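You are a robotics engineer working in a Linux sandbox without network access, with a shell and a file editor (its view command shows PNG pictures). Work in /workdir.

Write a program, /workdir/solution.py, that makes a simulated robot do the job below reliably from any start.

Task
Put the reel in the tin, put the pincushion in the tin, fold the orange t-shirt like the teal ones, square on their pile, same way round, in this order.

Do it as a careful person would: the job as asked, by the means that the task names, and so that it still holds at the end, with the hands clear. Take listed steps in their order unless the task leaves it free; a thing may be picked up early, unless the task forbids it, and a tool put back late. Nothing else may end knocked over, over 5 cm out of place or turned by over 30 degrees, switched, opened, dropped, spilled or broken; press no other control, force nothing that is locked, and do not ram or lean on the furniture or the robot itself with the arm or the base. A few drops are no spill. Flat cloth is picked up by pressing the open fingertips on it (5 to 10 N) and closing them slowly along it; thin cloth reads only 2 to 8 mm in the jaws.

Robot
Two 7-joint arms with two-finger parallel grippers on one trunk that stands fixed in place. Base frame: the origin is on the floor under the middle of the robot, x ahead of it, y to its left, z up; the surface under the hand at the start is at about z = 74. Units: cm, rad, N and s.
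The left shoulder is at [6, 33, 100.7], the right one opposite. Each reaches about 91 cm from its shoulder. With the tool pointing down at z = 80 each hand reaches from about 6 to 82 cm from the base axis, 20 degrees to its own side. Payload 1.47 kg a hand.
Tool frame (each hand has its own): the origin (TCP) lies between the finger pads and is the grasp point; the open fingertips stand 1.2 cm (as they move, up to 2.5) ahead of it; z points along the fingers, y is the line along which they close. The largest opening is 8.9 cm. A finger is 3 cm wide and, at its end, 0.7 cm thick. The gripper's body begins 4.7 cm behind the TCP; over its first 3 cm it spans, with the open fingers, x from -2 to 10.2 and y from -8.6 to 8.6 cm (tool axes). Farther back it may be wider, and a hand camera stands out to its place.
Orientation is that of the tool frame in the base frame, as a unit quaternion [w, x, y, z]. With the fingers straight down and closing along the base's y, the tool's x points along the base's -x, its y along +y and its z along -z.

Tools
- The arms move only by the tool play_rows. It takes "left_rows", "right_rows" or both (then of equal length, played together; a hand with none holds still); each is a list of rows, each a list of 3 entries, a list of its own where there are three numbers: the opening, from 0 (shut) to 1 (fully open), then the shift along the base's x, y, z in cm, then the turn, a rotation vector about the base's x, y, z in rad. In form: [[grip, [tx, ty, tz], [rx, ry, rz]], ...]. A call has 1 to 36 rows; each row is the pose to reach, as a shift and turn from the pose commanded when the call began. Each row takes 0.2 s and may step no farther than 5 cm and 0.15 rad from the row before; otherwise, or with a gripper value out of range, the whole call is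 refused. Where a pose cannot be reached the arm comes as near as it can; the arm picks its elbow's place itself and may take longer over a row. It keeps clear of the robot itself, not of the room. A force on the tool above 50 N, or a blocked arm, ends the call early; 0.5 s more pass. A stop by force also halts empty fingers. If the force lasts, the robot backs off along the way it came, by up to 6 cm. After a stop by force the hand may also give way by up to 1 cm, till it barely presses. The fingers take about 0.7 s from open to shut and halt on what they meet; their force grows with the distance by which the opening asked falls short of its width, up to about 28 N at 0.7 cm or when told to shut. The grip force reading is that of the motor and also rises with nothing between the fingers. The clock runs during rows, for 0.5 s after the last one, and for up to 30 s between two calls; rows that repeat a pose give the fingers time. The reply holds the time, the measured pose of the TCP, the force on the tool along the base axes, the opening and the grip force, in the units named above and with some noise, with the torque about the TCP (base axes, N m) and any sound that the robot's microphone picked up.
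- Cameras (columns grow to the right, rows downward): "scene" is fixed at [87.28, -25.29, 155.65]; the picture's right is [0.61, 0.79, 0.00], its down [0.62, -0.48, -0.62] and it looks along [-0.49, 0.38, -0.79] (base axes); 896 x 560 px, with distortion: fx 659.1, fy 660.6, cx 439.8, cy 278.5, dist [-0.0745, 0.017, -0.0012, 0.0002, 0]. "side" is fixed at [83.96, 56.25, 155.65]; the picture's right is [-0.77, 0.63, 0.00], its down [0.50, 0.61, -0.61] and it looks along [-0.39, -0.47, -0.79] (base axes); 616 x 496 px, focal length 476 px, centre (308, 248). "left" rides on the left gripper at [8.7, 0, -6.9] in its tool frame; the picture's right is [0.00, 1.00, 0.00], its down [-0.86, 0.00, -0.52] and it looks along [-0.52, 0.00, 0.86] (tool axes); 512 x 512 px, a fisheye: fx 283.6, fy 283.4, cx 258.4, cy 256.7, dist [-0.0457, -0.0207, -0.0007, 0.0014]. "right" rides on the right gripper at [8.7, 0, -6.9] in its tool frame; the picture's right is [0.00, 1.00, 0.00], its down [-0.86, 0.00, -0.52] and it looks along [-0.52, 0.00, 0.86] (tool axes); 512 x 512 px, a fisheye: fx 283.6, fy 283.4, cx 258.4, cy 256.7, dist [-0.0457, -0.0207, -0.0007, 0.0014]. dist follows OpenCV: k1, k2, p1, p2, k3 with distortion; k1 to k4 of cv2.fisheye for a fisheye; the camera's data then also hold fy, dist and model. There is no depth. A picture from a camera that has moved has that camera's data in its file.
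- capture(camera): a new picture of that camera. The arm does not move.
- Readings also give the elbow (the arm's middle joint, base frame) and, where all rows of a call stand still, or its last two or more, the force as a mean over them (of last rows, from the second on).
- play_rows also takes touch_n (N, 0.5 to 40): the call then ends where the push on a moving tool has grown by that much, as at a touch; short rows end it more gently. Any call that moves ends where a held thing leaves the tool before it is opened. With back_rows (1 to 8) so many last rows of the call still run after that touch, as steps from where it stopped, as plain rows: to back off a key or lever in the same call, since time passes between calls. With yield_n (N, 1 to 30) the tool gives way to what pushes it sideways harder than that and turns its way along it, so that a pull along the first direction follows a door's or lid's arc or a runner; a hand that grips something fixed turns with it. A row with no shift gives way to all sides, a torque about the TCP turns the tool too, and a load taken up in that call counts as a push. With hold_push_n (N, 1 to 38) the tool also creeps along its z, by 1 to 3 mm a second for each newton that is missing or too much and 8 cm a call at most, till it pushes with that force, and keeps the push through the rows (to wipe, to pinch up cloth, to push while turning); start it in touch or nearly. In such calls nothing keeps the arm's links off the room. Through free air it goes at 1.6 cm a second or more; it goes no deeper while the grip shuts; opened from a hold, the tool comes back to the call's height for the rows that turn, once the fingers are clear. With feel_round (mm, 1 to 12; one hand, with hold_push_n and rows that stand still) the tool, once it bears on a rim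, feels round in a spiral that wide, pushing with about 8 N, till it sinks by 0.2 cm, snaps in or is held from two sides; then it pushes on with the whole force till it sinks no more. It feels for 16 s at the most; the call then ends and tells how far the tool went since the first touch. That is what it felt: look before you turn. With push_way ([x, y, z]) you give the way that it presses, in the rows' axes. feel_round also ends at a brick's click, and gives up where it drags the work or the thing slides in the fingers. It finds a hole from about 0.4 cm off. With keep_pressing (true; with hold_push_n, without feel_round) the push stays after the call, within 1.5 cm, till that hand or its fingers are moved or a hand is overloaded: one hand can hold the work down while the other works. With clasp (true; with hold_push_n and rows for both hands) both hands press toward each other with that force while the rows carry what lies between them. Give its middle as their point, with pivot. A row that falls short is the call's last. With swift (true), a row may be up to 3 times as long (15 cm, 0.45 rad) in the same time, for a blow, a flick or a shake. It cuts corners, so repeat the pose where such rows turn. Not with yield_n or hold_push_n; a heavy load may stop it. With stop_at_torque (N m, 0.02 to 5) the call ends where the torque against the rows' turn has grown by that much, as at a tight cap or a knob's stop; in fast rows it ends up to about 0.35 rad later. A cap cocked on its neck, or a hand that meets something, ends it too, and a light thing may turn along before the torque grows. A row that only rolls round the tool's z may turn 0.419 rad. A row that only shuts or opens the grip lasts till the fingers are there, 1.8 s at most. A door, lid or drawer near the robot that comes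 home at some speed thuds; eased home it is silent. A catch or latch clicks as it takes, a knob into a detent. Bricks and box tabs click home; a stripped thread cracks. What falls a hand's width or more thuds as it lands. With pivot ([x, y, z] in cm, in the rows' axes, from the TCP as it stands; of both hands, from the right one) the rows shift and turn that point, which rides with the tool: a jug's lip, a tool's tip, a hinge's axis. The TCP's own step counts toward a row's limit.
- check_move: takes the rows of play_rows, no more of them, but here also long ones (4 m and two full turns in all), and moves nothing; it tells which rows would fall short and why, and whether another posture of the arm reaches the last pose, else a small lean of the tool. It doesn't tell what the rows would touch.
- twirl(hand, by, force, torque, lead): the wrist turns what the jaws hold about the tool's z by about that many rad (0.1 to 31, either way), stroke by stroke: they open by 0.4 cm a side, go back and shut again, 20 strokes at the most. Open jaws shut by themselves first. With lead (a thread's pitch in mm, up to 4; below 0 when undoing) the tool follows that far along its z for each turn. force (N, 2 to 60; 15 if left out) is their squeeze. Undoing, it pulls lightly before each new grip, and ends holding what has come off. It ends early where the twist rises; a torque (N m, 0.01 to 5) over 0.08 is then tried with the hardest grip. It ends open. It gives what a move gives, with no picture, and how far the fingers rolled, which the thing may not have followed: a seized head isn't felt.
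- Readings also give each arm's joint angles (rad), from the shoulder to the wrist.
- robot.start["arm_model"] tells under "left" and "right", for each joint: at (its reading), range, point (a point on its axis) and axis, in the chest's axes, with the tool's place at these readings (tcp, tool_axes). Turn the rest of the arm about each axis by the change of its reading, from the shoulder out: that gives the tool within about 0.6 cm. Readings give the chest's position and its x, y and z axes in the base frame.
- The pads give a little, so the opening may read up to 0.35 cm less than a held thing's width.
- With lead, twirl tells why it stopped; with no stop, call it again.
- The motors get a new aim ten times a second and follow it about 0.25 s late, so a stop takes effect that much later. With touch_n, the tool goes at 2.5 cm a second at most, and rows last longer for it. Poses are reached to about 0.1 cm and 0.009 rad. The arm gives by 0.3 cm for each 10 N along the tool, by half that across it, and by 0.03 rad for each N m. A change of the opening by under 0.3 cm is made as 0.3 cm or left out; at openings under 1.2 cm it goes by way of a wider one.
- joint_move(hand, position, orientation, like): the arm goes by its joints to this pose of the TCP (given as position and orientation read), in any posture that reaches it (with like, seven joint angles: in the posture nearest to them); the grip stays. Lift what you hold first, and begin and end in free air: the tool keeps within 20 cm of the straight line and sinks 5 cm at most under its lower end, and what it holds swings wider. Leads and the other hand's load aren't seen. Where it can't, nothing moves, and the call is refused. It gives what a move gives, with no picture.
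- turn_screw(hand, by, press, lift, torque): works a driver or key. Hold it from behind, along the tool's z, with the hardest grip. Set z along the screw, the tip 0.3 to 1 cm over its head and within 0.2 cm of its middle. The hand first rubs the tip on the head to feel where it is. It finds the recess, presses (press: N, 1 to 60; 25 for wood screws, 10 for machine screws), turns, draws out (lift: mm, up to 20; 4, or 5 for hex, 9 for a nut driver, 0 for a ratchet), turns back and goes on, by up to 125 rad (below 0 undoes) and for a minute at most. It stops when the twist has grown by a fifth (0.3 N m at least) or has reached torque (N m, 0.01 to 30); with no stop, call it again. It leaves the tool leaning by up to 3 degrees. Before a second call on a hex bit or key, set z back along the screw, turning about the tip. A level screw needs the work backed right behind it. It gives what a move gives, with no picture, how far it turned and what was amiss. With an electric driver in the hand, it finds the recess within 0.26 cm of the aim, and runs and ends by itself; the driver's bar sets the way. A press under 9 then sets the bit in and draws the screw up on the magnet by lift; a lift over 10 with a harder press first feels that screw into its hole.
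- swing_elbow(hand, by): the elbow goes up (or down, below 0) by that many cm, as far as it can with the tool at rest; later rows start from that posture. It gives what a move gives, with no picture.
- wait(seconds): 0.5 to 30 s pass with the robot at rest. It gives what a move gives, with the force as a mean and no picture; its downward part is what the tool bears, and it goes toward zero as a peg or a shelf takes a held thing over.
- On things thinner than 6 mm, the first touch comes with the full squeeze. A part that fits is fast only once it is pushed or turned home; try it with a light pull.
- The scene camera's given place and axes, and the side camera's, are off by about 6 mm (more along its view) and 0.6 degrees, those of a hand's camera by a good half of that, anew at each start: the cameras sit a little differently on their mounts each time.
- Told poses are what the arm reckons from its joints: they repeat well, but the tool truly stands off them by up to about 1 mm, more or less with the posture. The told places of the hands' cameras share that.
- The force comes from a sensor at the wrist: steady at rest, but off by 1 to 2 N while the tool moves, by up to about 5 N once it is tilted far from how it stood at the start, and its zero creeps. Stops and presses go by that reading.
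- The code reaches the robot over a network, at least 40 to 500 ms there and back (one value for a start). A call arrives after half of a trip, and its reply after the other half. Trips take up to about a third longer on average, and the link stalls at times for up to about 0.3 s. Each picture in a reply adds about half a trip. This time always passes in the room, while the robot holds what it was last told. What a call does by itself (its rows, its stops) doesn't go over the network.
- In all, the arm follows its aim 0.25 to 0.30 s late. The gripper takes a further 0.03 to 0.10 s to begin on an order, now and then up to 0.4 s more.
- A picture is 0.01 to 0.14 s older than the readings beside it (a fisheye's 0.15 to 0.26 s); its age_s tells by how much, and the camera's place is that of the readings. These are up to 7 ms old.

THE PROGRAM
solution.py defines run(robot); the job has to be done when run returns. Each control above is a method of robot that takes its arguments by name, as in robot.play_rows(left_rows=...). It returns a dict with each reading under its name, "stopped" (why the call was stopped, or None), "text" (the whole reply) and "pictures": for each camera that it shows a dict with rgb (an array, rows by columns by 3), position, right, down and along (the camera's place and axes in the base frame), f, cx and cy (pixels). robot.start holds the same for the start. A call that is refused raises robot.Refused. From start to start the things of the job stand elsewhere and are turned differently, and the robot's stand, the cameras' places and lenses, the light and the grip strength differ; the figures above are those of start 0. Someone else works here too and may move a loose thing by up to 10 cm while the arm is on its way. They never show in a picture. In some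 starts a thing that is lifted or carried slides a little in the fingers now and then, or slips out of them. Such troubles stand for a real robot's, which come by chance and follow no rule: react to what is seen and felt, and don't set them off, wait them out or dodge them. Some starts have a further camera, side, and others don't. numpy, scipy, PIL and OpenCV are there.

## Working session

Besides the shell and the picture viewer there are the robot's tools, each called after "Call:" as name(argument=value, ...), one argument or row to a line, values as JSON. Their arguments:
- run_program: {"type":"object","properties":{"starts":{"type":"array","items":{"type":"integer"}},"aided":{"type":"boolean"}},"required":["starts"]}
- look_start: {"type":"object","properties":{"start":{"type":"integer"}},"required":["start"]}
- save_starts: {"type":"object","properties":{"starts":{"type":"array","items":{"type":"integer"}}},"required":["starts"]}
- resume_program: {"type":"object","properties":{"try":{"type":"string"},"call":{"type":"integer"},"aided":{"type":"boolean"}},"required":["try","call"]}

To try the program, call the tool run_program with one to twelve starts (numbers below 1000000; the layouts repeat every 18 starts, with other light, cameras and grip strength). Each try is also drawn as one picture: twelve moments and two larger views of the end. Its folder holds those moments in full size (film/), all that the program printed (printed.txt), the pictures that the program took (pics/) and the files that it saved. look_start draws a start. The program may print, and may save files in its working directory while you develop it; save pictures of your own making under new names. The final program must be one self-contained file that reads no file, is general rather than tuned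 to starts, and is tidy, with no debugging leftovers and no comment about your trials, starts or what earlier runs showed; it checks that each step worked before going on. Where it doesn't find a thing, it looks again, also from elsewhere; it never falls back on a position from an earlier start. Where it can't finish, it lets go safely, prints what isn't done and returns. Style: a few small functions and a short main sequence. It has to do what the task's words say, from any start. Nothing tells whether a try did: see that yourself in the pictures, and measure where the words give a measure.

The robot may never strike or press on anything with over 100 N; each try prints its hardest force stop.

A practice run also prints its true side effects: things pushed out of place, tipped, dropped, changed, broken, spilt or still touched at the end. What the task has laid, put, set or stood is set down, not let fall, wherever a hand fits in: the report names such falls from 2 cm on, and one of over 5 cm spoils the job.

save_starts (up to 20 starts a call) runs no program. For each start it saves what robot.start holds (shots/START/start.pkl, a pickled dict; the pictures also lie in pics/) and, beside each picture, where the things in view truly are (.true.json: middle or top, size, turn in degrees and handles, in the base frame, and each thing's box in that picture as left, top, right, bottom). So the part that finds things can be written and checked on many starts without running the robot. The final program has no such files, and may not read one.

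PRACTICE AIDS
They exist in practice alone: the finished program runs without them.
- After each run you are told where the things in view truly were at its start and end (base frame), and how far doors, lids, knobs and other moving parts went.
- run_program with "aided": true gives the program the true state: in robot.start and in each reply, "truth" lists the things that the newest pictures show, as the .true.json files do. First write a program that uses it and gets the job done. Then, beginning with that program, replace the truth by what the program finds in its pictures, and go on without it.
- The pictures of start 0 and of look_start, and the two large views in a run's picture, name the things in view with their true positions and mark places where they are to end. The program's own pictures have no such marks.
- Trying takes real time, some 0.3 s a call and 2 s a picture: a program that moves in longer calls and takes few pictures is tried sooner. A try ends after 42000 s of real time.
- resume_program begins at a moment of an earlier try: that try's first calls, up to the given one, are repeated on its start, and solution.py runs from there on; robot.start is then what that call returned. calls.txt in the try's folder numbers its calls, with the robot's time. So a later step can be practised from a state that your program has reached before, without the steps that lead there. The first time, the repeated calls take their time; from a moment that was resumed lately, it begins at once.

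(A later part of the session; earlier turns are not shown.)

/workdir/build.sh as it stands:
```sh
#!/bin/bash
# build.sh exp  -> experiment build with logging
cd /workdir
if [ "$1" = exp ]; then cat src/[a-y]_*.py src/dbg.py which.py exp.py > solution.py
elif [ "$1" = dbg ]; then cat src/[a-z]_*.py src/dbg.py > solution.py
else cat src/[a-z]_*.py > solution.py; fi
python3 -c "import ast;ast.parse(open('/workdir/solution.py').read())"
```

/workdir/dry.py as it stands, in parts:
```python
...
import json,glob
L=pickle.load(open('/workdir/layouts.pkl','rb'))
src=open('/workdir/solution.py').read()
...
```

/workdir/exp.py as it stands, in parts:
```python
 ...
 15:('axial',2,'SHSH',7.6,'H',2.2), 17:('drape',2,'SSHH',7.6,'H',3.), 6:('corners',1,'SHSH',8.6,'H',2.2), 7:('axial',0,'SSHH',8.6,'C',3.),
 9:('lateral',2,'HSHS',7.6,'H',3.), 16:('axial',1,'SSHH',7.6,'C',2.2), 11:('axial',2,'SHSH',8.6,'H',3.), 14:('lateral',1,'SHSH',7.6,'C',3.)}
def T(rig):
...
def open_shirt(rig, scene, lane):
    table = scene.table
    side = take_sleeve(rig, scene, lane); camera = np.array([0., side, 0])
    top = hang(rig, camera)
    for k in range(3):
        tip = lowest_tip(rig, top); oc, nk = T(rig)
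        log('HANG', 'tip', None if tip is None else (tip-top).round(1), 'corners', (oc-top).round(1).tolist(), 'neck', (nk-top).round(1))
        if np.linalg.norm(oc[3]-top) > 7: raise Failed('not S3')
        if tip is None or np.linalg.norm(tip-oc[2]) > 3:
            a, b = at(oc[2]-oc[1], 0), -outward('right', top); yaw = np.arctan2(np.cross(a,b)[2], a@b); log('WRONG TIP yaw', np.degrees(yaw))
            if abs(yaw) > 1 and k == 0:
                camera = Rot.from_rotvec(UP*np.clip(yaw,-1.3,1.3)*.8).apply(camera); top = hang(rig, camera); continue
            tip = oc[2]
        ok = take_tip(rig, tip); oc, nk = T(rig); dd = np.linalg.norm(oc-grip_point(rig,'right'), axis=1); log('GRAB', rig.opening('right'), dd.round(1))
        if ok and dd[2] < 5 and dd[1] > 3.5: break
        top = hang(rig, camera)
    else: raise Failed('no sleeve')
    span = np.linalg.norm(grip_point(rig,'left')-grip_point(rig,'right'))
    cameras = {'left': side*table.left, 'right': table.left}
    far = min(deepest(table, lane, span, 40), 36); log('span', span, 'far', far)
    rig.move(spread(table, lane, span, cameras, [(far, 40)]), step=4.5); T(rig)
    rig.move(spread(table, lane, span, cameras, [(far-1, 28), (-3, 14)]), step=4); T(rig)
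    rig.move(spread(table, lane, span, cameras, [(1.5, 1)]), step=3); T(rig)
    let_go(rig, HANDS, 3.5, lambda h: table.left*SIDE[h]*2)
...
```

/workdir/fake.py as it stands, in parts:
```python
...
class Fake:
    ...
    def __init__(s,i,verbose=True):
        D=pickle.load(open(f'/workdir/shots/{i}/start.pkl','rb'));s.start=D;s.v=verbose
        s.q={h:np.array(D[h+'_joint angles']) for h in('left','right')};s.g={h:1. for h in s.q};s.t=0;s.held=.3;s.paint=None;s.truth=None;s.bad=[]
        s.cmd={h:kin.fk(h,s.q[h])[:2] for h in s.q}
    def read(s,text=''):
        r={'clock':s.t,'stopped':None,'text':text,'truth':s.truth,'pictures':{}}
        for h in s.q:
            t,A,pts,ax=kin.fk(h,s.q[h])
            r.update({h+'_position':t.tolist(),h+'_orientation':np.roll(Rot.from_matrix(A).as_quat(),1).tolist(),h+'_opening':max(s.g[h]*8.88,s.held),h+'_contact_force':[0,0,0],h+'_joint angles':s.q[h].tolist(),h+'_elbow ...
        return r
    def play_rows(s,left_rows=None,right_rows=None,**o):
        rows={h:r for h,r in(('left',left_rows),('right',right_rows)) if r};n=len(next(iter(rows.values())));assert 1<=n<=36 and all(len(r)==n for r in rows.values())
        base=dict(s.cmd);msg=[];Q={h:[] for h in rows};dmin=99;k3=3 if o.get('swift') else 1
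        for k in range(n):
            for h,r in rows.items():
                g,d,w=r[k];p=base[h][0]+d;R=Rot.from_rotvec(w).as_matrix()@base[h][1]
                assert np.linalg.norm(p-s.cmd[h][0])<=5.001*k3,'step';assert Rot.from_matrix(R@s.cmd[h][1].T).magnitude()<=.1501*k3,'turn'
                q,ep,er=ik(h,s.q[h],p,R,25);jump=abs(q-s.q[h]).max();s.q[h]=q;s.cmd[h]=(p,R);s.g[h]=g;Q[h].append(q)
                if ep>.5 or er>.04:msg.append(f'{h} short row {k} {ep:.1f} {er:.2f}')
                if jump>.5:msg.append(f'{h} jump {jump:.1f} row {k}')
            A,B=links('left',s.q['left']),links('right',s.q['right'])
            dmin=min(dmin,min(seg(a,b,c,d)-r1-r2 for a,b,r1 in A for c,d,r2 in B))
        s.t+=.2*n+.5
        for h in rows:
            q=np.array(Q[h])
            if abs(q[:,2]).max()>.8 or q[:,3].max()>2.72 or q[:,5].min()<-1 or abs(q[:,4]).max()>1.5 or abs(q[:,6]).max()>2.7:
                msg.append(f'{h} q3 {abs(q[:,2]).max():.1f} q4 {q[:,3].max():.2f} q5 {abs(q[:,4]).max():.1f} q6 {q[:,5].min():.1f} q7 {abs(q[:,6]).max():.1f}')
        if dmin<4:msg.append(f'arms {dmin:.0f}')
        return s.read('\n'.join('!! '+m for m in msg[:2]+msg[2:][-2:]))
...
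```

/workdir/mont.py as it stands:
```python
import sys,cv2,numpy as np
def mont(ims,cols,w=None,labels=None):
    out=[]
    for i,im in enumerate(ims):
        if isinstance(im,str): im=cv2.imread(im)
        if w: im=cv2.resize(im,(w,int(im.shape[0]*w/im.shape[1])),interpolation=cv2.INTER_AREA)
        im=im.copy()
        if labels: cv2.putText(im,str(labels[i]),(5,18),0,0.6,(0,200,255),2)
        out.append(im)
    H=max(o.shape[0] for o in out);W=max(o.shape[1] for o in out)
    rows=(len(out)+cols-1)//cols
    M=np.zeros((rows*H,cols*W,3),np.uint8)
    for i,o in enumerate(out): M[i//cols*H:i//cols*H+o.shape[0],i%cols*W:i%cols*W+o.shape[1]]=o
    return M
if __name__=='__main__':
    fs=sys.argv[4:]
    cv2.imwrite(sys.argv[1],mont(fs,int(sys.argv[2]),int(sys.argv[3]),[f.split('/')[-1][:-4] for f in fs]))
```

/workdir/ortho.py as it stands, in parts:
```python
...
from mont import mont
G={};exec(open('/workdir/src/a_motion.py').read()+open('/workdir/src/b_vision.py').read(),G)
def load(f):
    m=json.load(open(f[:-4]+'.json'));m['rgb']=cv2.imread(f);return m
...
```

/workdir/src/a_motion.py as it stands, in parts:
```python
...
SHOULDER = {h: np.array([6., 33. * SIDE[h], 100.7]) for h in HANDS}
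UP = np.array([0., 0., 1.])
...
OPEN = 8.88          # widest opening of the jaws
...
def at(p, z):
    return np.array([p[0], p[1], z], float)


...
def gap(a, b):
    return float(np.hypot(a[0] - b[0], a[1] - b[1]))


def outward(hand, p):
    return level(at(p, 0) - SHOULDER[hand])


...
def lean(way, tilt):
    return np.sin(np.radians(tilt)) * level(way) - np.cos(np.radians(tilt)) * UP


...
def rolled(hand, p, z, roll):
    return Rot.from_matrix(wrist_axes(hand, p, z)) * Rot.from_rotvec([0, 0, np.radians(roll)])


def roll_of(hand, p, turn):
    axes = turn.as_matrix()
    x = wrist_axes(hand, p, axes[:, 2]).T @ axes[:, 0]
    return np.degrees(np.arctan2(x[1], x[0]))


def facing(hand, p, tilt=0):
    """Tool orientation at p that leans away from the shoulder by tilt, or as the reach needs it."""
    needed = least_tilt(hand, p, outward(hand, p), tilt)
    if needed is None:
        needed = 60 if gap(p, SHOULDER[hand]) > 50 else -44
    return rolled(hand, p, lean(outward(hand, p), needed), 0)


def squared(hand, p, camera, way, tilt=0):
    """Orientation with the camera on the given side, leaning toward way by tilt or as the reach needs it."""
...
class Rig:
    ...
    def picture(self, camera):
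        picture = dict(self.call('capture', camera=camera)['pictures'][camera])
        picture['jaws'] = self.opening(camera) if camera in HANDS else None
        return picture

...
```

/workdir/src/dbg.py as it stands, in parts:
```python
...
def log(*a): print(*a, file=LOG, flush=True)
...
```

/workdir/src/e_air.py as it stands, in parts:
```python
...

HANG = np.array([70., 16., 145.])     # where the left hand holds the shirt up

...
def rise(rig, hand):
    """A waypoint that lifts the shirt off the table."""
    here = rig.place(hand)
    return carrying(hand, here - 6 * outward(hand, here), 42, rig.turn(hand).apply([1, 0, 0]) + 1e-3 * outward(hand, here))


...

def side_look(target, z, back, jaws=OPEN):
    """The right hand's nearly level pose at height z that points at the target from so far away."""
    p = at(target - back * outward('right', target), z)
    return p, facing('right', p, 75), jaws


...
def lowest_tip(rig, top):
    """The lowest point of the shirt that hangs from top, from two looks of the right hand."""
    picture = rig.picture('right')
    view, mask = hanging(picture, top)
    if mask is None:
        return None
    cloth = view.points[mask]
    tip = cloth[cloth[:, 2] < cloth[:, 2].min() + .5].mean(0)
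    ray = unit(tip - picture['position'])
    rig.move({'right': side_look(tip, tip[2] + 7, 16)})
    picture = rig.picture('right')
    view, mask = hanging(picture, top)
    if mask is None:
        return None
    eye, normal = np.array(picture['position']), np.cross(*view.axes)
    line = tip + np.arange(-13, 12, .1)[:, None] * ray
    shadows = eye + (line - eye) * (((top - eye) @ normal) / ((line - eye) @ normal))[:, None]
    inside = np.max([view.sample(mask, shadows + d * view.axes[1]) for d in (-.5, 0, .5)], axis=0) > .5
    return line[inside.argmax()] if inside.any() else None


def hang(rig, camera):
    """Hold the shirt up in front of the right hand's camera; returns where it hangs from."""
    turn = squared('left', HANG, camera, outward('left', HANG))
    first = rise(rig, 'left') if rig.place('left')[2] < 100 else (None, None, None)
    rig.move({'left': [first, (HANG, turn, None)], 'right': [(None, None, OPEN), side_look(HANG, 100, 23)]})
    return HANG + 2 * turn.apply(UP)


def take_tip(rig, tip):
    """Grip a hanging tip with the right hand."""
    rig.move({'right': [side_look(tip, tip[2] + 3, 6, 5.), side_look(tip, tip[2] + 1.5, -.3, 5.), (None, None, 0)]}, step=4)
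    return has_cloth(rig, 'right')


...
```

View /workdir/view/m.png

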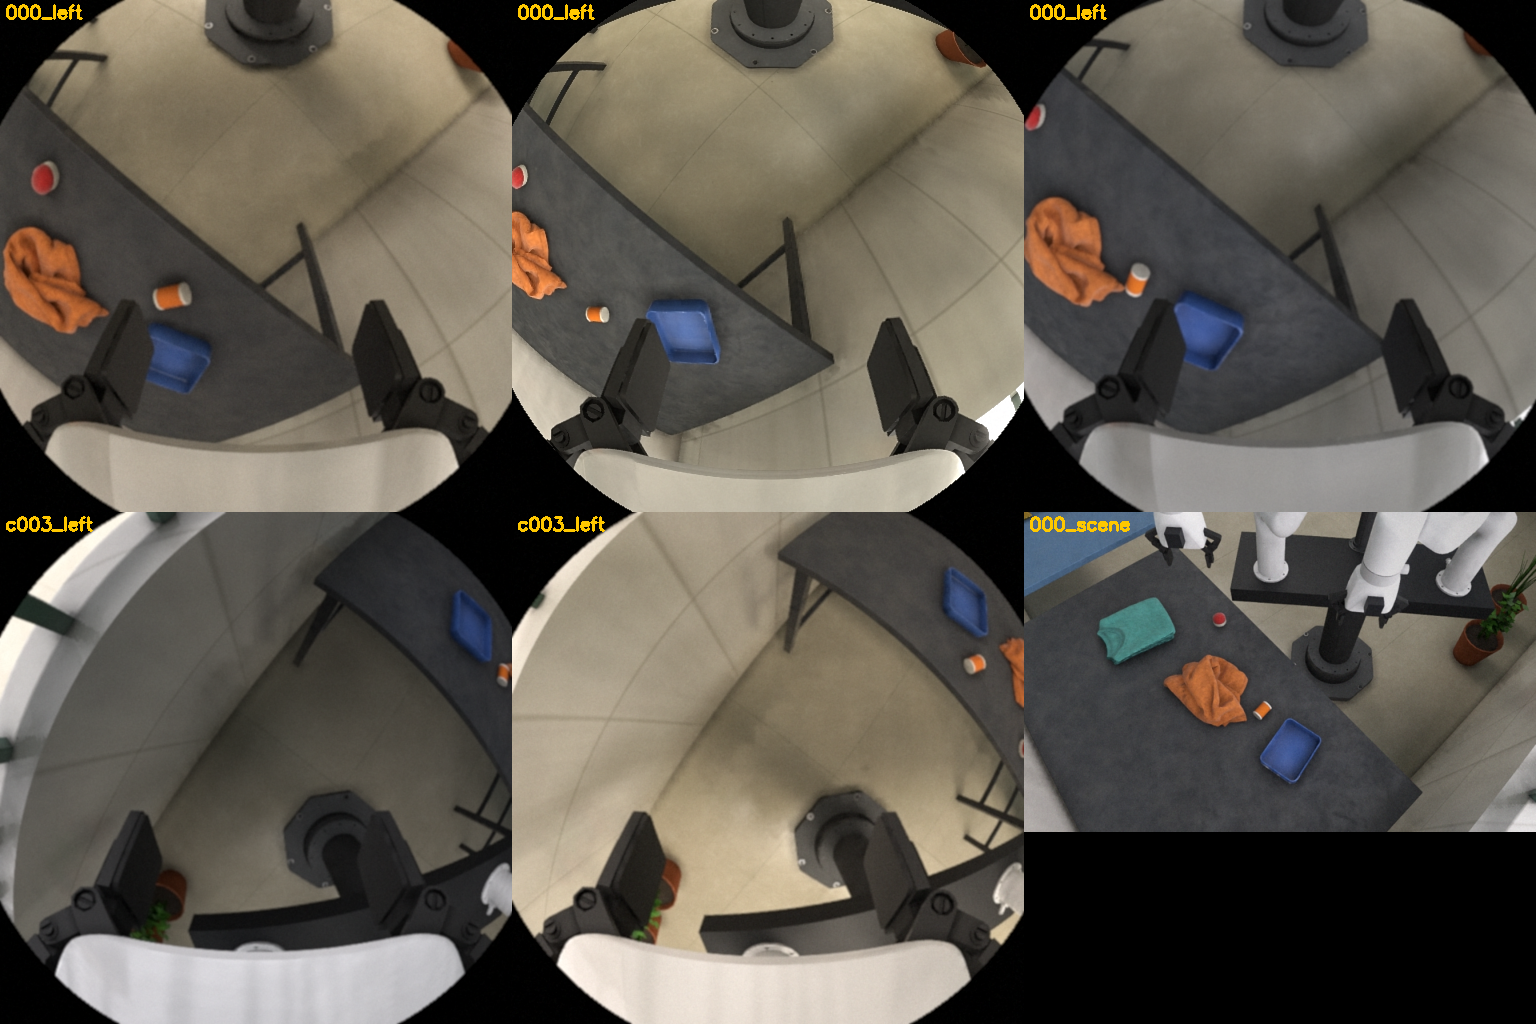

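```bash
cd /workdir; cat > /tmp/t.py <<'EOF'
exec(open('/workdir/src/a_motion.py').read())
def feff(R, side=1):
    x=R.apply([side,0,0]); m=Rot.align_vectors([UP],[x])[0]; z=(m*R).apply(UP); return np.degrees(np.arctan2(z[1],z[0])), x[2]
for H in ([57,10,131.],[57,10,134.],[58,20,133.]):
    H=np.array(H);o=outward('right',H);print(H,'taker az',np.degrees(np.arctan2(o[1],o[0]))+180, gap(H,SHOULDER['right']))
    for c in (90,105,120,135):
        cam=np.array([np.cos(np.radians(c)),np.sin(np.radians(c)),0]);R=squared('left',H,cam,outward('left',H))
        print('  c',c,'tilt',np.degrees(np.arccos(-R.apply(UP)[2])).round(),'roll',roll_of('left',H,R).round(),'feff',np.round(feff(R),2))
EOF
python3 /tmp/t.py
```

```text
[ 57.  10. 131.] taker az 220.13548556223947 66.70832032063167
  c 90 tilt 26.0 roll -114.0 feff [63.82 -0.18]
  c 105 tilt 26.0 roll -129.0 feff [81.36 -0.28]
  c 120 tilt 26.0 roll -144.0 feff [101.16  -0.36]
  c 135 tilt 26.0 roll -159.0 feff [123.1   -0.41]
[ 57.  10. 134.] taker az 220.13548556223947 66.70832032063167
  c 90 tilt 30.0 roll -114.0 feff [59.3  -0.21]
  c 105 tilt 30.0 roll -129.0 feff [76.95 -0.32]
  c 120 tilt 30.0 roll -144.0 feff [97.39 -0.41]
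  c 135 tilt 30.0 roll -159.0 feff [120.58  -0.47]
[ 58.  20. 133.] taker az 225.54565759341574 74.24957912338628
  c 90 tilt 26.0 roll -104.0 feff [63.31 -0.11]
  c 105 tilt 26.0 roll -119.0 feff [79.39 -0.21]
  c 120 tilt 26.0 roll -134.0 feff [97.63 -0.3 ]
  c 135 tilt 26.0 roll -149.0 feff [118.15  -0.38]
```

```bash
cd /workdir; cat > /tmp/t.py <<'EOF'
import pickle,cv2,numpy as np,sys
sys.path.insert(0,'/workdir')
from mont import mont
G={};exec(open('/workdir/src/a_motion.py').read()+open('/workdir/src/b_vision.py').read(),G)
L=pickle.load(open('/workdir/layouts.pkl','rb'));ims=[]
for i in (2,4,11,6,9,16):
    D=pickle.load(open(f'/workdir/shots/{i}/start.pkl','rb'));p=dict(D['pictures']['left']);I=L[i]['inward'];l=G['across'](I)
    v=G['Map'](p,l*45+I*55+[0,0,74],35,.2,rows=-I,columns=-l);im=v.rgb[...,::-1].copy()
    for s in range(20,81,10):
        c=int((80-s)/.2);cv2.line(im,(c,0),(c,30),(0,255,255));cv2.putText(im,str(s),(c-8,45),0,.4,(0,255,255))
    ims.append(im)
cv2.imwrite('/workdir/view/m.png',mont(ims,3))
EOF
python3 /tmp/t.py
```

```text
(no output)
```

View /workdir/view/m.png

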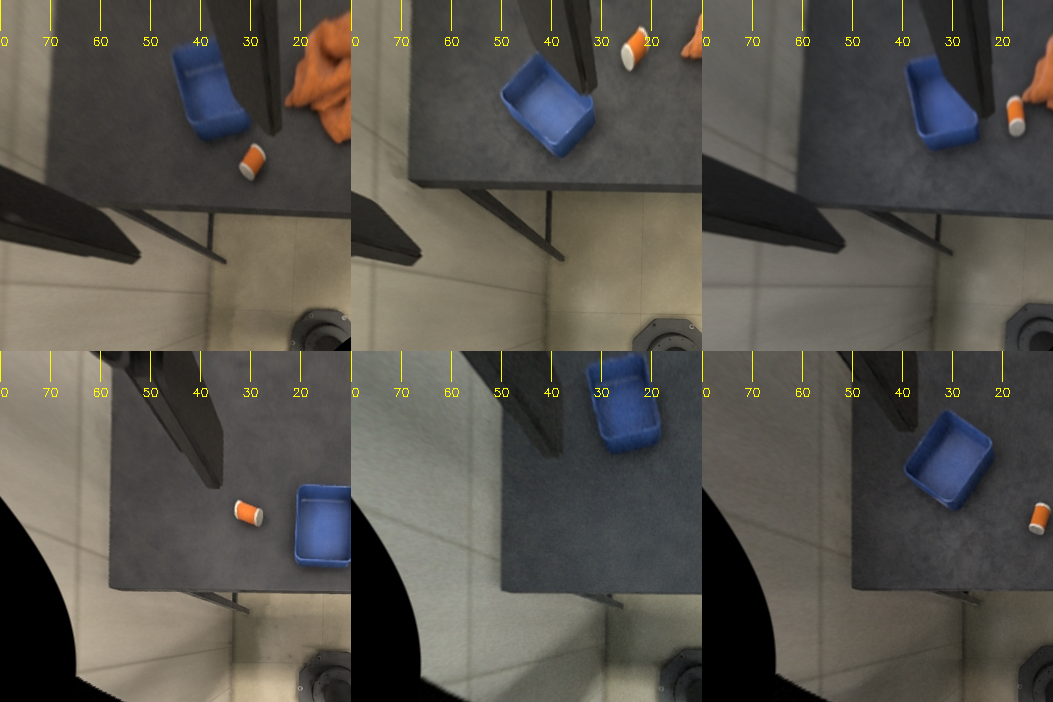

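```bash
cd /workdir; python3 - <<'EOF'
s=open('src/e_air.py').read()
s=s.replace("HANG = np.array([70., 16., 145.])     # where the left hand holds the shirt up","HANG = np.array([58., 15., 132.])     # where the left hand holds the shirt up\nHANG_WAY = np.array([-.47, .88, 0.])  # where the held tip points then, so that the other sleeve hangs toward the right hand")
s=s.replace('''def side_look(target, z, back, jaws=OPEN):
    """The right hand's nearly level pose at height z that points at the target from so far away."""
    p = at(target - back * outward('right', target), z)
    return p, facing('right', p, 75), jaws
''','''def side_look(target, z, back, tilt=58, jaws=OPEN):
    """The right hand's pose at height z that points at the target from so far away."""
    p = at(target - back * outward('right', target), z)
    return p, rolled('right', p, lean(outward('right', p), tilt), 0), jaws
''')
s=s.replace("side_look(tip, tip[2] + 7, 16)","side_look(tip, tip[2] + 9, 12)")
s=s.replace("side_look(HANG, 100, 23)","side_look(HANG, 87, 18)")
s=s.replace("[side_look(tip, tip[2] + 3, 6, 5.), side_look(tip, tip[2] + 1.5, -.3, 5.), (None, None, 0)]}, step=4)","[side_look(tip, tip[2] + 3, 6, 74, 5.), side_look(tip, tip[2] + 1.5, -.3, 74, 5.), (None, None, 0)]},\n             step=4)")
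s=s.replace("outward(hand, here), 42,","outward(hand, here), 38,")
open('src/e_air.py','w').write(s)
s=open('exp.py').read()
s=s.replace("camera = np.array([0., side, 0])","camera = side*HANG_WAY")
s=s.replace("np.clip(yaw,-1.3,1.3)*.8","np.clip(yaw,-1.3,.45)*.8")
open('exp.py','w').write(s)
s=open('fake.py').read().replace("q[:,3].max()>2.72","q[:,3].max()>2.8");open('fake.py','w').write(s)
EOF
./build.sh exp; V=1 python3 dry.py 0 1 5 12 15 17 6 7 9 16 11 14 2>&1 | grep -E "==|!!|tip err|rror" | cut -c1-170 | head -70; grep -E "hang|lowest|take_tip" /tmp/dry/log.txt | cut -c1-300
```

```text
tip err [-0.1 -0.   0.3]
== 0 t 131
#13 play_ 32 ['hang:845', 'open_shirt:969'] t=25.8 r=0 L[58.0, ['!! right q3 0.4 q4 2.84 q5 0.4 q6 -0.9 q7 0.3']
#17 play_ 5 ['take_tip:851', 'open_shirt:979'] t=28.2 r=0 R[55 ['!! right q3 0.3 q4 2.44 q5 0.1 q6 -1.1 q7 0.1']
tip err [-0.1 -0.   0.3]
== 1 t 144
#13 play_ 30 ['hang:845', 'open_shirt:969'] t=21.2 r=0 L[58.0, ['!! right q3 0.3 q4 2.85 q5 0.3 q6 -0.9 q7 0.3']
#17 play_ 5 ['take_tip:851', 'open_shirt:979'] t=23.6 r=0 R[55 ['!! right q3 0.2 q4 2.44 q5 0.1 q6 -1.1 q7 0.1']
tip err [-0.1 -0.   0.3]
== 5 t 133
#13 play_ 27 ['hang:845', 'open_shirt:969'] t=20.4 r=0 L[58.0, ['!! right q3 0.4 q4 2.85 q5 0.3 q6 -0.9 q7 0.3']
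#17 play_ 5 ['take_tip:851', 'open_shirt:979'] t=22.8 r=0 R[55 ['!! right q3 0.2 q4 2.44 q5 0.1 q6 -1.1 q7 0.1']
tip err [-0.1 -0.   0.3]
== 12 t 146
#13 play_ 29 ['hang:845', 'open_shirt:969'] t=25.8 r=0 L[58.0, ['!! right q3 0.4 q4 2.84 q5 0.4 q6 -0.9 q7 0.3']
#17 play_ 5 ['take_tip:851', 'open_shirt:979'] t=28.2 r=0 R[55 ['!! right q3 0.3 q4 2.44 q5 0.1 q6 -1.1 q7 0.2']
tip err [-0.1 -0.   0.3]
== 15 t 133
#13 play_ 31 ['hang:845', 'open_shirt:969'] t=21.4 r=0 L[58.0, ['!! right q3 0.3 q4 2.85 q5 0.3 q6 -0.9 q7 0.2']
#17 play_ 5 ['take_tip:851', 'open_shirt:979'] t=23.8 r=0 R[55 ['!! right q3 0.2 q4 2.44 q5 0.1 q6 -1.1 q7 0.1']
tip err [-0.1 -0.   0.3]
== 17 t 147
#13 play_ 30 ['hang:845', 'open_shirt:969'] t=20.6 r=0 L[58.0, ['!! right q3 0.3 q4 2.85 q5 0.3 q6 -0.9 q7 0.3']
#17 play_ 5 ['take_tip:851', 'open_shirt:979'] t=23.0 r=0 R[55 ['!! right q3 0.2 q4 2.44 q5 0.1 q6 -1.1 q7 0.1']
tip err [-0.1 -0.   0.3]
== 6 t 153
#22 play_ 32 ['hang:845', 'open_shirt:969'] t=35.1 r=0 L[58.0, ['!! right q3 0.4 q4 2.84 q5 0.4 q6 -0.9 q7 0.3']
#26 play_ 5 ['take_tip:851', 'open_shirt:979'] t=37.5 r=0 R[55 ['!! right q3 0.3 q4 2.44 q5 0.1 q6 -1.1 q7 0.1']
tip err [-0.1 -0.   0.3]
== 7 t 129
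#22 play_ 30 ['hang:845', 'open_shirt:969'] t=29.7 r=0 L[58.0, ['!! right q3 0.3 q4 2.85 q5 0.3 q6 -0.9 q7 0.2']
#26 play_ 5 ['take_tip:851', 'open_shirt:979'] t=32.1 r=0 R[55 ['!! right q3 0.2 q4 2.44 q5 0.1 q6 -1.1 q7 0.1']
tip err [-0.1 -0.   0.3]
== 9 t 153
#17 play_ 21 ['hang:845', 'open_shirt:969'] t=38.0 r=0 L[58.0, ['!! right q3 0.3 q4 2.85 q5 0.3 q6 -0.9 q7 0.2']
#21 play_ 5 ['take_tip:851', 'open_shirt:979'] t=40.4 r=0 R[55 ['!! right q3 0.2 q4 2.44 q5 0.1 q6 -1.1 q7 0.1']
#39 play_ 6 ['fold_over:1034', 'fold_sides:1045'] t=76.0 r=1 L ['!! left short row 2 0.9 0.01', '!! left short row 3 1.2 0.02', '!! left short row 5 1.9 0.02', '!! left q
#40 play_ 25 ['look_at_shirt:685', 'look:38'] t=81.5 r=1 L[38. ['!! left short row 0 1.6 0.02', '!! left q3 1.0 q4 1.90 q5 0.6 q6 0.7 q7 1.1']
#41 swing 0 ['raise_elbow:203', 'look_at_shirt:685'] t=82.5 r= ['!! swing']
tip err [-0.1 -0.   0.3]
== 16 t 151
#17 play_ 21 ['hang:845', 'open_shirt:969'] t=38.8 r=0 L[58.0, ['!! right q3 0.3 q4 2.85 q5 0.3 q6 -0.9 q7 0.2']
#21 play_ 5 ['take_tip:851', 'open_shirt:979'] t=41.2 r=0 R[55 ['!! right q3 0.2 q4 2.44 q5 0.1 q6 -1.1 q7 0.1']
tip err [-0.1 -0.   0.3]
== 11 t 142
#17 play_ 22 ['hang:845', 'open_shirt:969'] t=38.6 r=0 L[58.0, ['!! right q3 0.4 q4 2.84 q5 0.4 q6 -0.9 q7 0.3']
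#21 play_ 5 ['take_tip:851', 'open_shirt:979'] t=41.0 r=0 R[55 ['!! right q3 0.3 q4 2.44 q5 0.1 q6 -1.1 q7 0.2']
tip err [-0.1 -0.   0.3]
== 14 t 133
#22 play_ 31 ['hang:845', 'open_shirt:969'] t=32.9 r=0 L[58.0, ['!! right q3 0.3 q4 2.85 q5 0.3 q6 -0.9 q7 0.2']
#26 play_ 5 ['take_tip:851', 'open_shirt:979'] t=35.3 r=0 R[55 ['!! right q3 0.2 q4 2.44 q5 0.0 q6 -1.1 q7 0.1']
#22 play_ 31 ['hang:845', 'open_shirt:969'] t=32.9 r=0 L[58.0,15.0,132.0] F[0.0,0.0,0.0] o=0.3 e=29 q=[0.4,0.2,-0.1,0.9,0.0,1.6,2.4] R[44.8,2.8,87.0] F[0.0,0.0,0.0] o=8.88 e=-21 q=[0.9,0.4,-0.2,2.6,-0.1,-0.9,0.1]
#23 pic c023_right ['lowest_tip:822', 'lt:24'] 
#24 play_ 2 ['lowest_tip:829', 'lt:24'] t=33.8 r=0 R[50.2,6.3,92.1] F[0.0,0.0,0.0] o=8.88 e=-23 q=[0.9,0.3,-0.2,2.4,-0.1,-0.6,0.1]
#25 pic c025_right ['lowest_tip:830', 'lt:24'] 
#26 play_ 5 ['take_tip:851', 'open_shirt:979'] t=35.3 r=0 R[55.0,10.9,89.0] F[0.0,0.0,0.0] o=0.3 e=-16 q=[0.8,0.7,-0.1,2.2,-0.0,-1.0,0.1]
```

```bash
cd /workdir; python3 - <<'EOF'
import re,glob
Q=[]
for f in glob.glob('runs/007_start*/log.txt'):
    for m in re.finditer(r'q=\[([^\]]*)\]',open(f).read()): Q.append([float(x) for x in m.group(1).split(',')])
import numpy as np;Q=np.array(Q);print(Q.min(0),Q.max(0));print(np.sort(Q[:,3])[-10:],np.sort(Q[:,5])[:30])
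s=open('src/e_air.py').read()
s=s.replace("side_look(HANG, 87, 18)","side_look(HANG, 89, 16)").replace("6, 74, 5.)","6, 70, 5.)").replace("-.3, 74, 5.)","-.3, 71, 5.)").replace("tip[2] + 9, 12)","tip[2] + 10, 11)")
open('src/e_air.py','w').write(s)
s=open('exp.py').read().replace("9:('lateral',2,","9:('lateral',1,");open('exp.py','w').write(s)
EOF
./build.sh exp; V=1 python3 dry.py 0 9 11 2>&1 | grep -E "==|!!|tip err|rror" | cut -c1-170 | head -70
```

```text
[-0.7 -0.5 -0.5  0.8 -1.2 -0.9 -1.6] [1.1 1.2 0.5 2.7 1.1 1.9 1.6]
[2.6 2.6 2.6 2.6 2.6 2.6 2.6 2.7 2.7 2.7] [-0.9 -0.9 -0.9 -0.9 -0.9 -0.9 -0.9 -0.9 -0.9 -0.9 -0.9 -0.9 -0.9 -0.9
 -0.9 -0.9 -0.7 -0.7 -0.7 -0.6 -0.6 -0.6 -0.6 -0.6 -0.6 -0.6 -0.6 -0.6
 -0.6 -0.6]
tip err [-0.1 -0.1  0.3]
== 0 t 131
#17 play_ 5 ['take_tip:851', 'open_shirt:979'] t=28.2 r=0 R[54 ['!! right q3 0.3 q4 2.42 q5 0.1 q6 -1.0 q7 0.1']
tip err [-0.1 -0.1  0.3]
== 9 t 150
#21 play_ 5 ['take_tip:851', 'open_shirt:979'] t=40.4 r=0 R[54 ['!! right q3 0.2 q4 2.42 q5 0.1 q6 -1.0 q7 0.1']
tip err [-0.1 -0.1  0.3]
== 11 t 142
#21 play_ 5 ['take_tip:851', 'open_shirt:979'] t=41.0 r=0 R[54 ['!! right q3 0.3 q4 2.42 q5 0.1 q6 -1.0 q7 0.2']
```

Call:
run_program(
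  starts=[0,1,5,12,15,17,6,7,9,16,11,14],
  aided=true,
)

```text
start 0: the program ran to its end; ended at 147 s after 75 calls; force stops 0; side effects: order tee on the floor; picture: runs/008_start0/film.png
truly, at the start (base frame, cm): reel middle [50.7, 7.6, 75.5], turned -60.0 degrees; mending tin top [57.6, 35.3, 74.4], turned -57.0 degrees; pincushion middle [48.1, -13.1, 75.6], turned 76.0 degrees; orange t-shirt middle [64.8, -6.5, 76.6], its own corners (two of the hem, then the upper outer ends) [[66.3, -7.7, 74.1], [64.6, -1.2, 74.1], [63.5, 2.9, 74.5], [69.1, -15.4, 74.1]], the middle of its top edge [67.9, 4.5, 74.1], 24% lying open; tin middle [57.6, 35.3, 75.7], turned -57.0 degrees
truly, at the end (base frame, cm): reel middle [55.1, 34.3, 75.9], turned 123.0 degrees; mending tin top [57.6, 35.3, 74.4], turned -57.0 degrees; pincushion middle [60.3, 37.1, 76.0], turned 156.0 degrees; orange t-shirt middle [41.3, -0.3, 1.6], its own corners (two of the hem, then the upper outer ends) [[28.0, -0.8, 0.9], [41.7, -21.6, 1.1], [44.5, -16.3, 0.1], [38.8, 22.0, 0.5]], the middle of its top edge [45.4, 7.4, 0.5], 38% lying open
the shirt is not where it was laid

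start 1: the program ran to its end; ended at 116 s after 74 calls; force stops 0; side effects: order tee on the floor; picture: runs/008_start1/film.png
truly, at the start (base frame, cm): reel middle [49.8, 26.4, 75.5], turned -36.0 degrees; mending tin top [59.5, 43.6, 74.4], turned -48.0 degrees; pincushion middle [53.9, -17.9, 75.6], turned 157.0 degrees; orange t-shirt middle [59.5, 6.0, 76.6], its own corners (two of the hem, then the upper outer ends) [[61.1, 4.9, 74.1], [59.1, 11.3, 74.1], [57.8, 15.3, 74.5], [64.3, -2.7, 74.1]], the middle of its top edge [62.2, 17.2, 74.1], 23% lying open; tin middle [59.5, 43.6, 75.7], turned -48.0 degrees
truly, at the end (base frame, cm): reel middle [57.2, 42.0, 75.9], turned 131.0 degrees; mending tin top [59.5, 43.6, 74.4], turned -48.0 degrees; pincushion middle [61.7, 45.9, 76.0], turned -115.0 degrees; orange t-shirt middle [41.5, 9.2, 1.6], its own corners (two of the hem, then the upper outer ends) [[30.0, 12.4, 0.6], [42.3, -7.7, 3.0], [48.2, -8.3, 0.1], [39.2, 31.0, 0.4]], the middle of its top edge [45.1, 12.1, 1.6], 38% lying open
the shirt is not where it was laid

start 5: the program ran to its end; ended at 139 s after 74 calls; force stops 0; side effects: order tee on the floor; picture: runs/008_start5/film.png
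truly, at the start (base frame, cm): reel middle [56.3, 12.7, 75.5], turned 171.0 degrees; mending tin top [69.9, 34.1, 74.4], turned -158.0 degrees; pincushion middle [60.6, -5.0, 75.6], turned 107.0 degrees; orange t-shirt middle [75.4, 12.3, 76.6], its own corners (two of the hem, then the upper outer ends) [[77.3, 12.4, 74.1], [71.9, 16.3, 74.1], [68.4, 18.8, 74.5], [84.4, 8.2, 74.1]], the middle of its top edge [70.8, 22.9, 74.1], 24% lying open
truly, at the end (base frame, cm): reel middle [70.8, 31.4, 75.9], turned -158.0 degrees; mending tin top [69.9, 34.1, 74.4], turned -158.0 degrees; pincushion middle [68.7, 36.6, 76.0], turned 75.0 degrees; orange t-shirt middle [47.3, 11.6, 1.7], its own corners (two of the hem, then the upper outer ends) [[38.0, 14.2, 0.4], [43.2, -6.3, 2.0], [44.7, 1.6, 0.1], [44.5, 30.5, 0.8]], the middle of its top edge [47.9, 14.9, 0.2], 34% lying open; tin middle [69.9, 34.1, 75.7], turned -158.0 degrees
the shirt is not where it was laid

start 12: the program ran to its end; ended at 125 s after 72 calls; force stops 0; side effects: order tee on the floor; picture: runs/008_start12/film.png
truly, at the start (base frame, cm): reel middle [52.4, 11.5, 75.5], turned -138.0 degrees; mending tin top [59.9, 36.0, 74.4], turned 161.0 degrees; pincushion middle [48.2, -12.5, 75.6], turned -113.0 degrees; orange t-shirt middle [69.4, -0.4, 76.6], its own corners (two of the hem, then the upper outer ends) [[71.2, -0.7, 74.1], [66.9, 4.4, 74.1], [64.2, 7.6, 74.5], [77.1, -6.6, 74.1]], the middle of its top edge [67.5, 11.0, 74.1], 24% lying open; tin middle [59.9, 36.0, 75.7], turned 161.0 degrees
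truly, at the end (base frame, cm): reel middle [58.6, 33.6, 75.9], turned 161.0 degrees; mending tin top [60.0, 36.0, 74.4], turned 161.0 degrees; pincushion middle [60.9, 39.0, 76.0], turned 12.0 degrees; orange t-shirt middle [41.1, 13.2, 1.9], its own corners (two of the hem, then the upper outer ends) [[33.3, 14.3, 0.2], [42.6, -3.7, 4.1], [42.9, -3.2, 0.6], [47.9, 29.7, 1.5]], the middle of its top edge [45.2, 20.0, 0.1], 30% lying open
the shirt is not where it was laid

start 15: the program crashed; ended at 102 s after 56 calls; force stops 0; side effects: none; picture: runs/008_start15/film.png
truly, at the start (base frame, cm): reel middle [53.4, 16.7, 75.5], turned 144.0 degrees; mending tin top [75.9, 35.5, 74.4], turned -151.0 degrees; pincushion middle [66.6, -7.8, 75.6], turned 86.0 degrees; orange t-shirt middle [76.3, 7.3, 76.6], its own corners (two of the hem, then the upper outer ends) [[78.0, 6.4, 74.1], [75.4, 12.6, 74.1], [73.7, 16.5, 74.5], [81.8, -0.9, 74.1]], the middle of its top edge [77.9, 18.7, 74.1], 24% lying open; folded teal t-shirt middle [66.5, -26.9, 77.1], turned -56.0 degrees; folded teal t-shirt middle [67.6, -27.3, 75.0], turned -59.0 degrees
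truly, at the end (base frame, cm): reel middle [74.5, 38.1, 75.9], turned -151.0 degrees; mending tin top [75.9, 35.5, 74.4], turned -151.0 degrees; pincushion middle [77.6, 33.3, 76.0], turned 62.0 degrees; orange t-shirt middle [76.3, 7.3, 76.6], its own corners (two of the hem, then the upper outer ends) [[78.0, 6.4, 74.1], [75.4, 12.6, 74.1], [73.7, 16.5, 74.5], [81.8, -0.9, 74.1]], the middle of its top edge [77.9, 18.7, 74.1], 24% lying open; tin middle [75.9, 35.5, 75.7], turned -151.0 degrees
Traceback (most recent call last):
  File "solution.py", line 951, in run
    try: job(rig, scene, V)
         ~~~^^^^^^^^^^^^^^^
  File "solution.py", line 1089, in job
    open_shirt(rig, scene, lane)
    ~~~~~~~~~~^^^^^^^^^^^^^^^^^^
  File "solution.py", line 968, in open_shirt
    side = take_sleeve(rig, scene, lane); camera = side*HANG_WAY
  File "solution.py", line 959, in take_sleeve
    elif take_flap(rig, 'right', p, astride('right', p, -way)):
         ~~~~~~~~~^^^^^^^^^^^^^^^^^^^^^^^^^^^^^^^^^^^^^^^^^^^^
  File "solution.py", line 776, in take_flap
    low = tips_at(p, turn, .3 - .3 * abs(turn.apply([1, 0, 0])[2]))
                                         ^^^^^^^^^^
AttributeError: 'NoneType' object has no attribute 'apply'

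start 17: the program ran to its end; ended at 125 s after 74 calls; force stops 0; side effects: order tee on the floor; picture: runs/008_start17/film.png
truly, at the start (base frame, cm): reel middle [55.5, 31.0, 75.5], turned 11.0 degrees; mending tin top [69.6, 31.7, 74.4], turned -152.0 degrees; pincushion middle [57.5, -3.4, 75.6], turned 98.0 degrees; orange t-shirt middle [68.3, 4.2, 76.6], its own corners (two of the hem, then the upper outer ends) [[70.1, 3.7, 74.1], [66.4, 9.2, 74.1], [64.0, 12.7, 74.5], [75.3, -2.8, 74.1]], the middle of its top edge [67.7, 15.7, 74.1], 24% lying open; tin middle [69.6, 31.7, 75.7], turned -152.0 degrees; folded teal t-shirt middle [65.1, -31.0, 77.1], turned -89.0 degrees; folded teal t-shirt middle [66.1, -31.8, 75.0], turned -92.0 degrees
truly, at the end (base frame, cm): reel middle [68.0, 34.1, 75.9], turned -151.0 degrees; mending tin top [69.6, 31.7, 74.4], turned -152.0 degrees; pincushion middle [70.9, 29.5, 76.0], turned 8.0 degrees; orange t-shirt middle [41.6, 9.0, 1.7], its own corners (two of the hem, then the upper outer ends) [[31.7, 12.0, 0.8], [45.7, -6.9, 2.9], [41.8, -0.7, 0.1], [37.6, 29.3, 0.4]], the middle of its top edge [45.0, 10.3, 0.2], 34% lying open
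the shirt is not where it was laid

start 6: the program ran to its end; ended at 163 s after 86 calls; force stops 0; side effects: order tee on the floor; picture: runs/008_start6/film.png
truly, at the start (base frame, cm): reel middle [56.4, 30.9, 75.5], turned 159.0 degrees; mending tin top [53.6, 16.2, 74.4], turned -92.0 degrees; pincushion middle [60.6, -36.5, 75.6], turned -68.0 degrees; orange t-shirt middle [68.4, -8.5, 76.6], its own corners (two of the hem, then the upper outer ends) [[70.0, -9.5, 74.1], [67.8, -3.2, 74.1], [66.5, 0.8, 74.5], [73.3, -17.1, 74.1]], the middle of its top edge [70.8, 2.7, 74.1], 24% lying open; tin middle [53.6, 16.2, 75.7], turned -92.0 degrees
truly, at the end (base frame, cm): reel middle [50.6, 31.9, 75.9], turned 88.0 degrees; mending tin top [53.6, 28.2, 74.4], turned -92.0 degrees; pincushion middle [56.4, 28.6, 76.0], turned -66.0 degrees; orange t-shirt middle [41.2, -0.5, 1.6], its own corners (two of the hem, then the upper outer ends) [[31.9, 4.8, 1.4], [35.9, -15.6, 2.4], [40.5, -11.3, 0.1], [40.5, 21.1, 0.1]], the middle of its top edge [44.3, 0.0, 0.5], 39% lying open
the shirt is not where it was laid

start 7: the program ran to its end; ended at 133 s after 85 calls; force stops 0; side effects: order tee on the floor; picture: runs/008_start7/film.png
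truly, at the start (base frame, cm): reel middle [51.0, 28.7, 75.5], turned 43.0 degrees; mending tin top [54.7, 47.5, 74.4], turned -63.0 degrees; pincushion middle [48.4, -28.3, 75.6], turned -25.0 degrees; orange t-shirt middle [62.7, 9.2, 76.6], its own corners (two of the hem, then the upper outer ends) [[64.4, 8.4, 74.1], [61.3, 14.3, 74.1], [59.2, 18.0, 74.5], [68.9, 1.5, 74.1]], the middle of its top edge [63.2, 20.7, 74.1], 24% lying open; tin middle [54.7, 47.5, 75.7], turned -63.0 degrees; folded teal t-shirt middle [69.1, -16.2, 77.1], turned -110.0 degrees; folded teal t-shirt middle [69.6, -16.9, 75.0], turned -113.0 degrees
truly, at the end (base frame, cm): reel middle [52.9, 49.4, 75.9], turned -64.0 degrees; mending tin top [54.6, 51.1, 74.4], turned -64.0 degrees; pincushion middle [57.2, 52.5, 76.0], turned 59.0 degrees; orange t-shirt middle [44.9, 20.8, 1.5], its own corners (two of the hem, then the upper outer ends) [[31.5, 21.5, 1.3], [39.5, 4.1, 1.3], [50.7, 4.9, 0.1], [35.7, 40.1, 0.6]], the middle of its top edge [47.3, 25.3, 0.3], 39% lying open
the shirt is not where it was laid

start 9: the program ran to its end; ended at 162 s after 79 calls; force stops 0; side effects: order tee on the floor; picture: runs/008_start9/film.png
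truly, at the start (base frame, cm): reel middle [56.4, 5.2, 75.5], turned -156.0 degrees; mending tin top [76.8, 24.8, 74.4], turned -76.0 degrees; pincushion middle [50.7, -24.4, 75.6], turned -67.0 degrees; orange t-shirt middle [69.3, -17.7, 76.6], its own corners (two of the hem, then the upper outer ends) [[71.1, -18.0, 74.1], [66.8, -12.9, 74.1], [64.0, -9.7, 74.5], [77.1, -23.8, 74.1]], the middle of its top edge [67.3, -6.3, 74.1], 24% lying open; folded teal t-shirt middle [64.1, -42.3, 77.1], turned -66.0 degrees; folded teal t-shirt middle [65.4, -42.7, 75.0], turned -68.0 degrees
truly, at the end (base frame, cm): reel middle [74.0, 24.3, 75.9], turned 103.0 degrees; mending tin top [76.8, 24.8, 74.4], turned -76.0 degrees; pincushion middle [79.8, 25.4, 76.0], turned -1.0 degrees; orange t-shirt middle [41.4, -1.1, 1.6], its own corners (two of the hem, then the upper outer ends) [[31.3, 13.2, 1.0], [35.4, -8.4, 2.4], [50.3, -23.4, 0.1], [38.3, 17.5, 0.6]], the middle of its top edge [44.0, -2.7, 0.2], 37% lying open
the shirt is not where it was laid

start 16: the program ran to its end; ended at 131 s after 77 calls; force stops 0; side effects: order tee on the floor; picture: runs/008_start16/film.png
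truly, at the start (base frame, cm): reel middle [55.1, 12.6, 75.5], turned -108.0 degrees; mending tin top [65.4, 29.3, 74.4], turned -125.0 degrees; pincushion middle [56.0, -23.0, 75.6], turned 177.0 degrees; orange t-shirt middle [70.6, -17.8, 76.6], its own corners (two of the hem, then the upper outer ends) [[72.5, -18.0, 74.1], [67.7, -13.3, 74.1], [64.7, -10.3, 74.5], [78.9, -23.2, 74.1]], the middle of its top edge [67.7, -6.6, 74.1], 24% lying open; tin middle [65.4, 29.3, 75.7], turned -125.0 degrees
truly, at the end (base frame, cm): reel middle [63.3, 30.6, 75.9], turned 55.0 degrees; mending tin top [65.5, 29.3, 74.4], turned -125.0 degrees; pincushion middle [67.8, 27.4, 76.0], turned -170.0 degrees; orange t-shirt middle [40.9, -2.0, 1.7], its own corners (two of the hem, then the upper outer ends) [[29.8, 0.0, 1.6], [43.3, -16.4, 4.8], [44.2, -16.1, 0.1], [37.7, 18.4, 0.1]], the middle of its top edge [43.7, -0.6, 0.2], 34% lying open
the shirt is not where it was laid

start 11: the program ran to its end; ended at 164 s after 83 calls; force stops 0; side effects: order tee on the floor; picture: runs/008_start11/film.png
truly, at the start (base frame, cm): reel middle [60.6, -30.7, 75.5], turned 53.0 degrees; mending tin top [71.3, -22.1, 74.4], turned 60.0 degrees; pincushion middle [30.5, -47.6, 75.6], turned -128.0 degrees; orange t-shirt middle [55.5, -46.8, 76.6], its own corners (two of the hem, then the upper outer ends) [[56.1, -48.5, 74.1], [58.3, -42.2, 74.1], [59.7, -38.2, 74.5], [54.1, -56.5, 74.1]], the middle of its top edge [64.3, -39.4, 74.1], 24% lying open; folded teal t-shirt middle [37.5, -73.2, 77.1], turned -143.0 degrees; tin middle [71.3, -22.1, 75.7], turned 60.0 degrees; folded teal t-shirt middle [37.1, -74.8, 75.0], turned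 -146.0 degrees
truly, at the end (base frame, cm): reel middle [69.0, -20.6, 75.9], turned 60.0 degrees; mending tin top [71.4, -22.1, 74.4], turned 60.0 degrees; pincushion middle [74.1, -23.4, 76.0], turned -129.0 degrees; orange t-shirt middle [37.0, -27.1, 1.6], its own corners (two of the hem, then the upper outer ends) [[36.8, -13.5, 2.2], [28.2, -31.9, 3.2], [26.9, -47.8, 0.1], [51.2, -12.0, 0.1]], the middle of its top edge [38.2, -30.1, 0.3], 36% lying open; tin middle [71.4, -22.1, 75.7], turned 60.0 degrees
the shirt is not where it was laid

start 14: the program ran to its end; ended at 132 s after 85 calls; force stops 0; side effects: order tee on the floor; picture: runs/008_start14/film.png
truly, at the start (base frame, cm): reel middle [56.3, 28.4, 75.5], turned 145.0 degrees; mending tin top [60.6, 50.6, 74.4], turned 23.0 degrees; pincushion middle [47.6, 16.8, 75.6], turned 133.0 degrees; orange t-shirt middle [69.1, 22.1, 76.6], its own corners (two of the hem, then the upper outer ends) [[70.8, 21.2, 74.1], [68.2, 27.4, 74.1], [66.5, 31.2, 74.5], [74.7, 13.9, 74.1]], the middle of its top edge [70.6, 33.5, 74.1], 24% lying open; tin middle [60.6, 50.6, 75.7], turned 23.0 degrees; folded teal t-shirt middle [71.0, -4.2, 77.1], turned -86.0 degrees; folded teal t-shirt middle [72.4, -4.7, 75.0], turned -89.0 degrees
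truly, at the end (base frame, cm): reel middle [65.5, 53.5, 75.9], turned 113.0 degrees; mending tin top [64.5, 56.3, 74.4], turned 22.0 degrees; pincushion middle [63.3, 59.2, 76.0], turned 86.0 degrees; orange t-shirt middle [39.9, 30.7, 1.7], its own corners (two of the hem, then the upper outer ends) [[32.5, 38.1, 3.5], [41.8, 15.2, 2.6], [43.4, 10.5, 0.1], [35.4, 52.0, 0.1]], the middle of its top edge [45.2, 31.7, 0.4], 32% lying open
the shirt is not where it was laid
```

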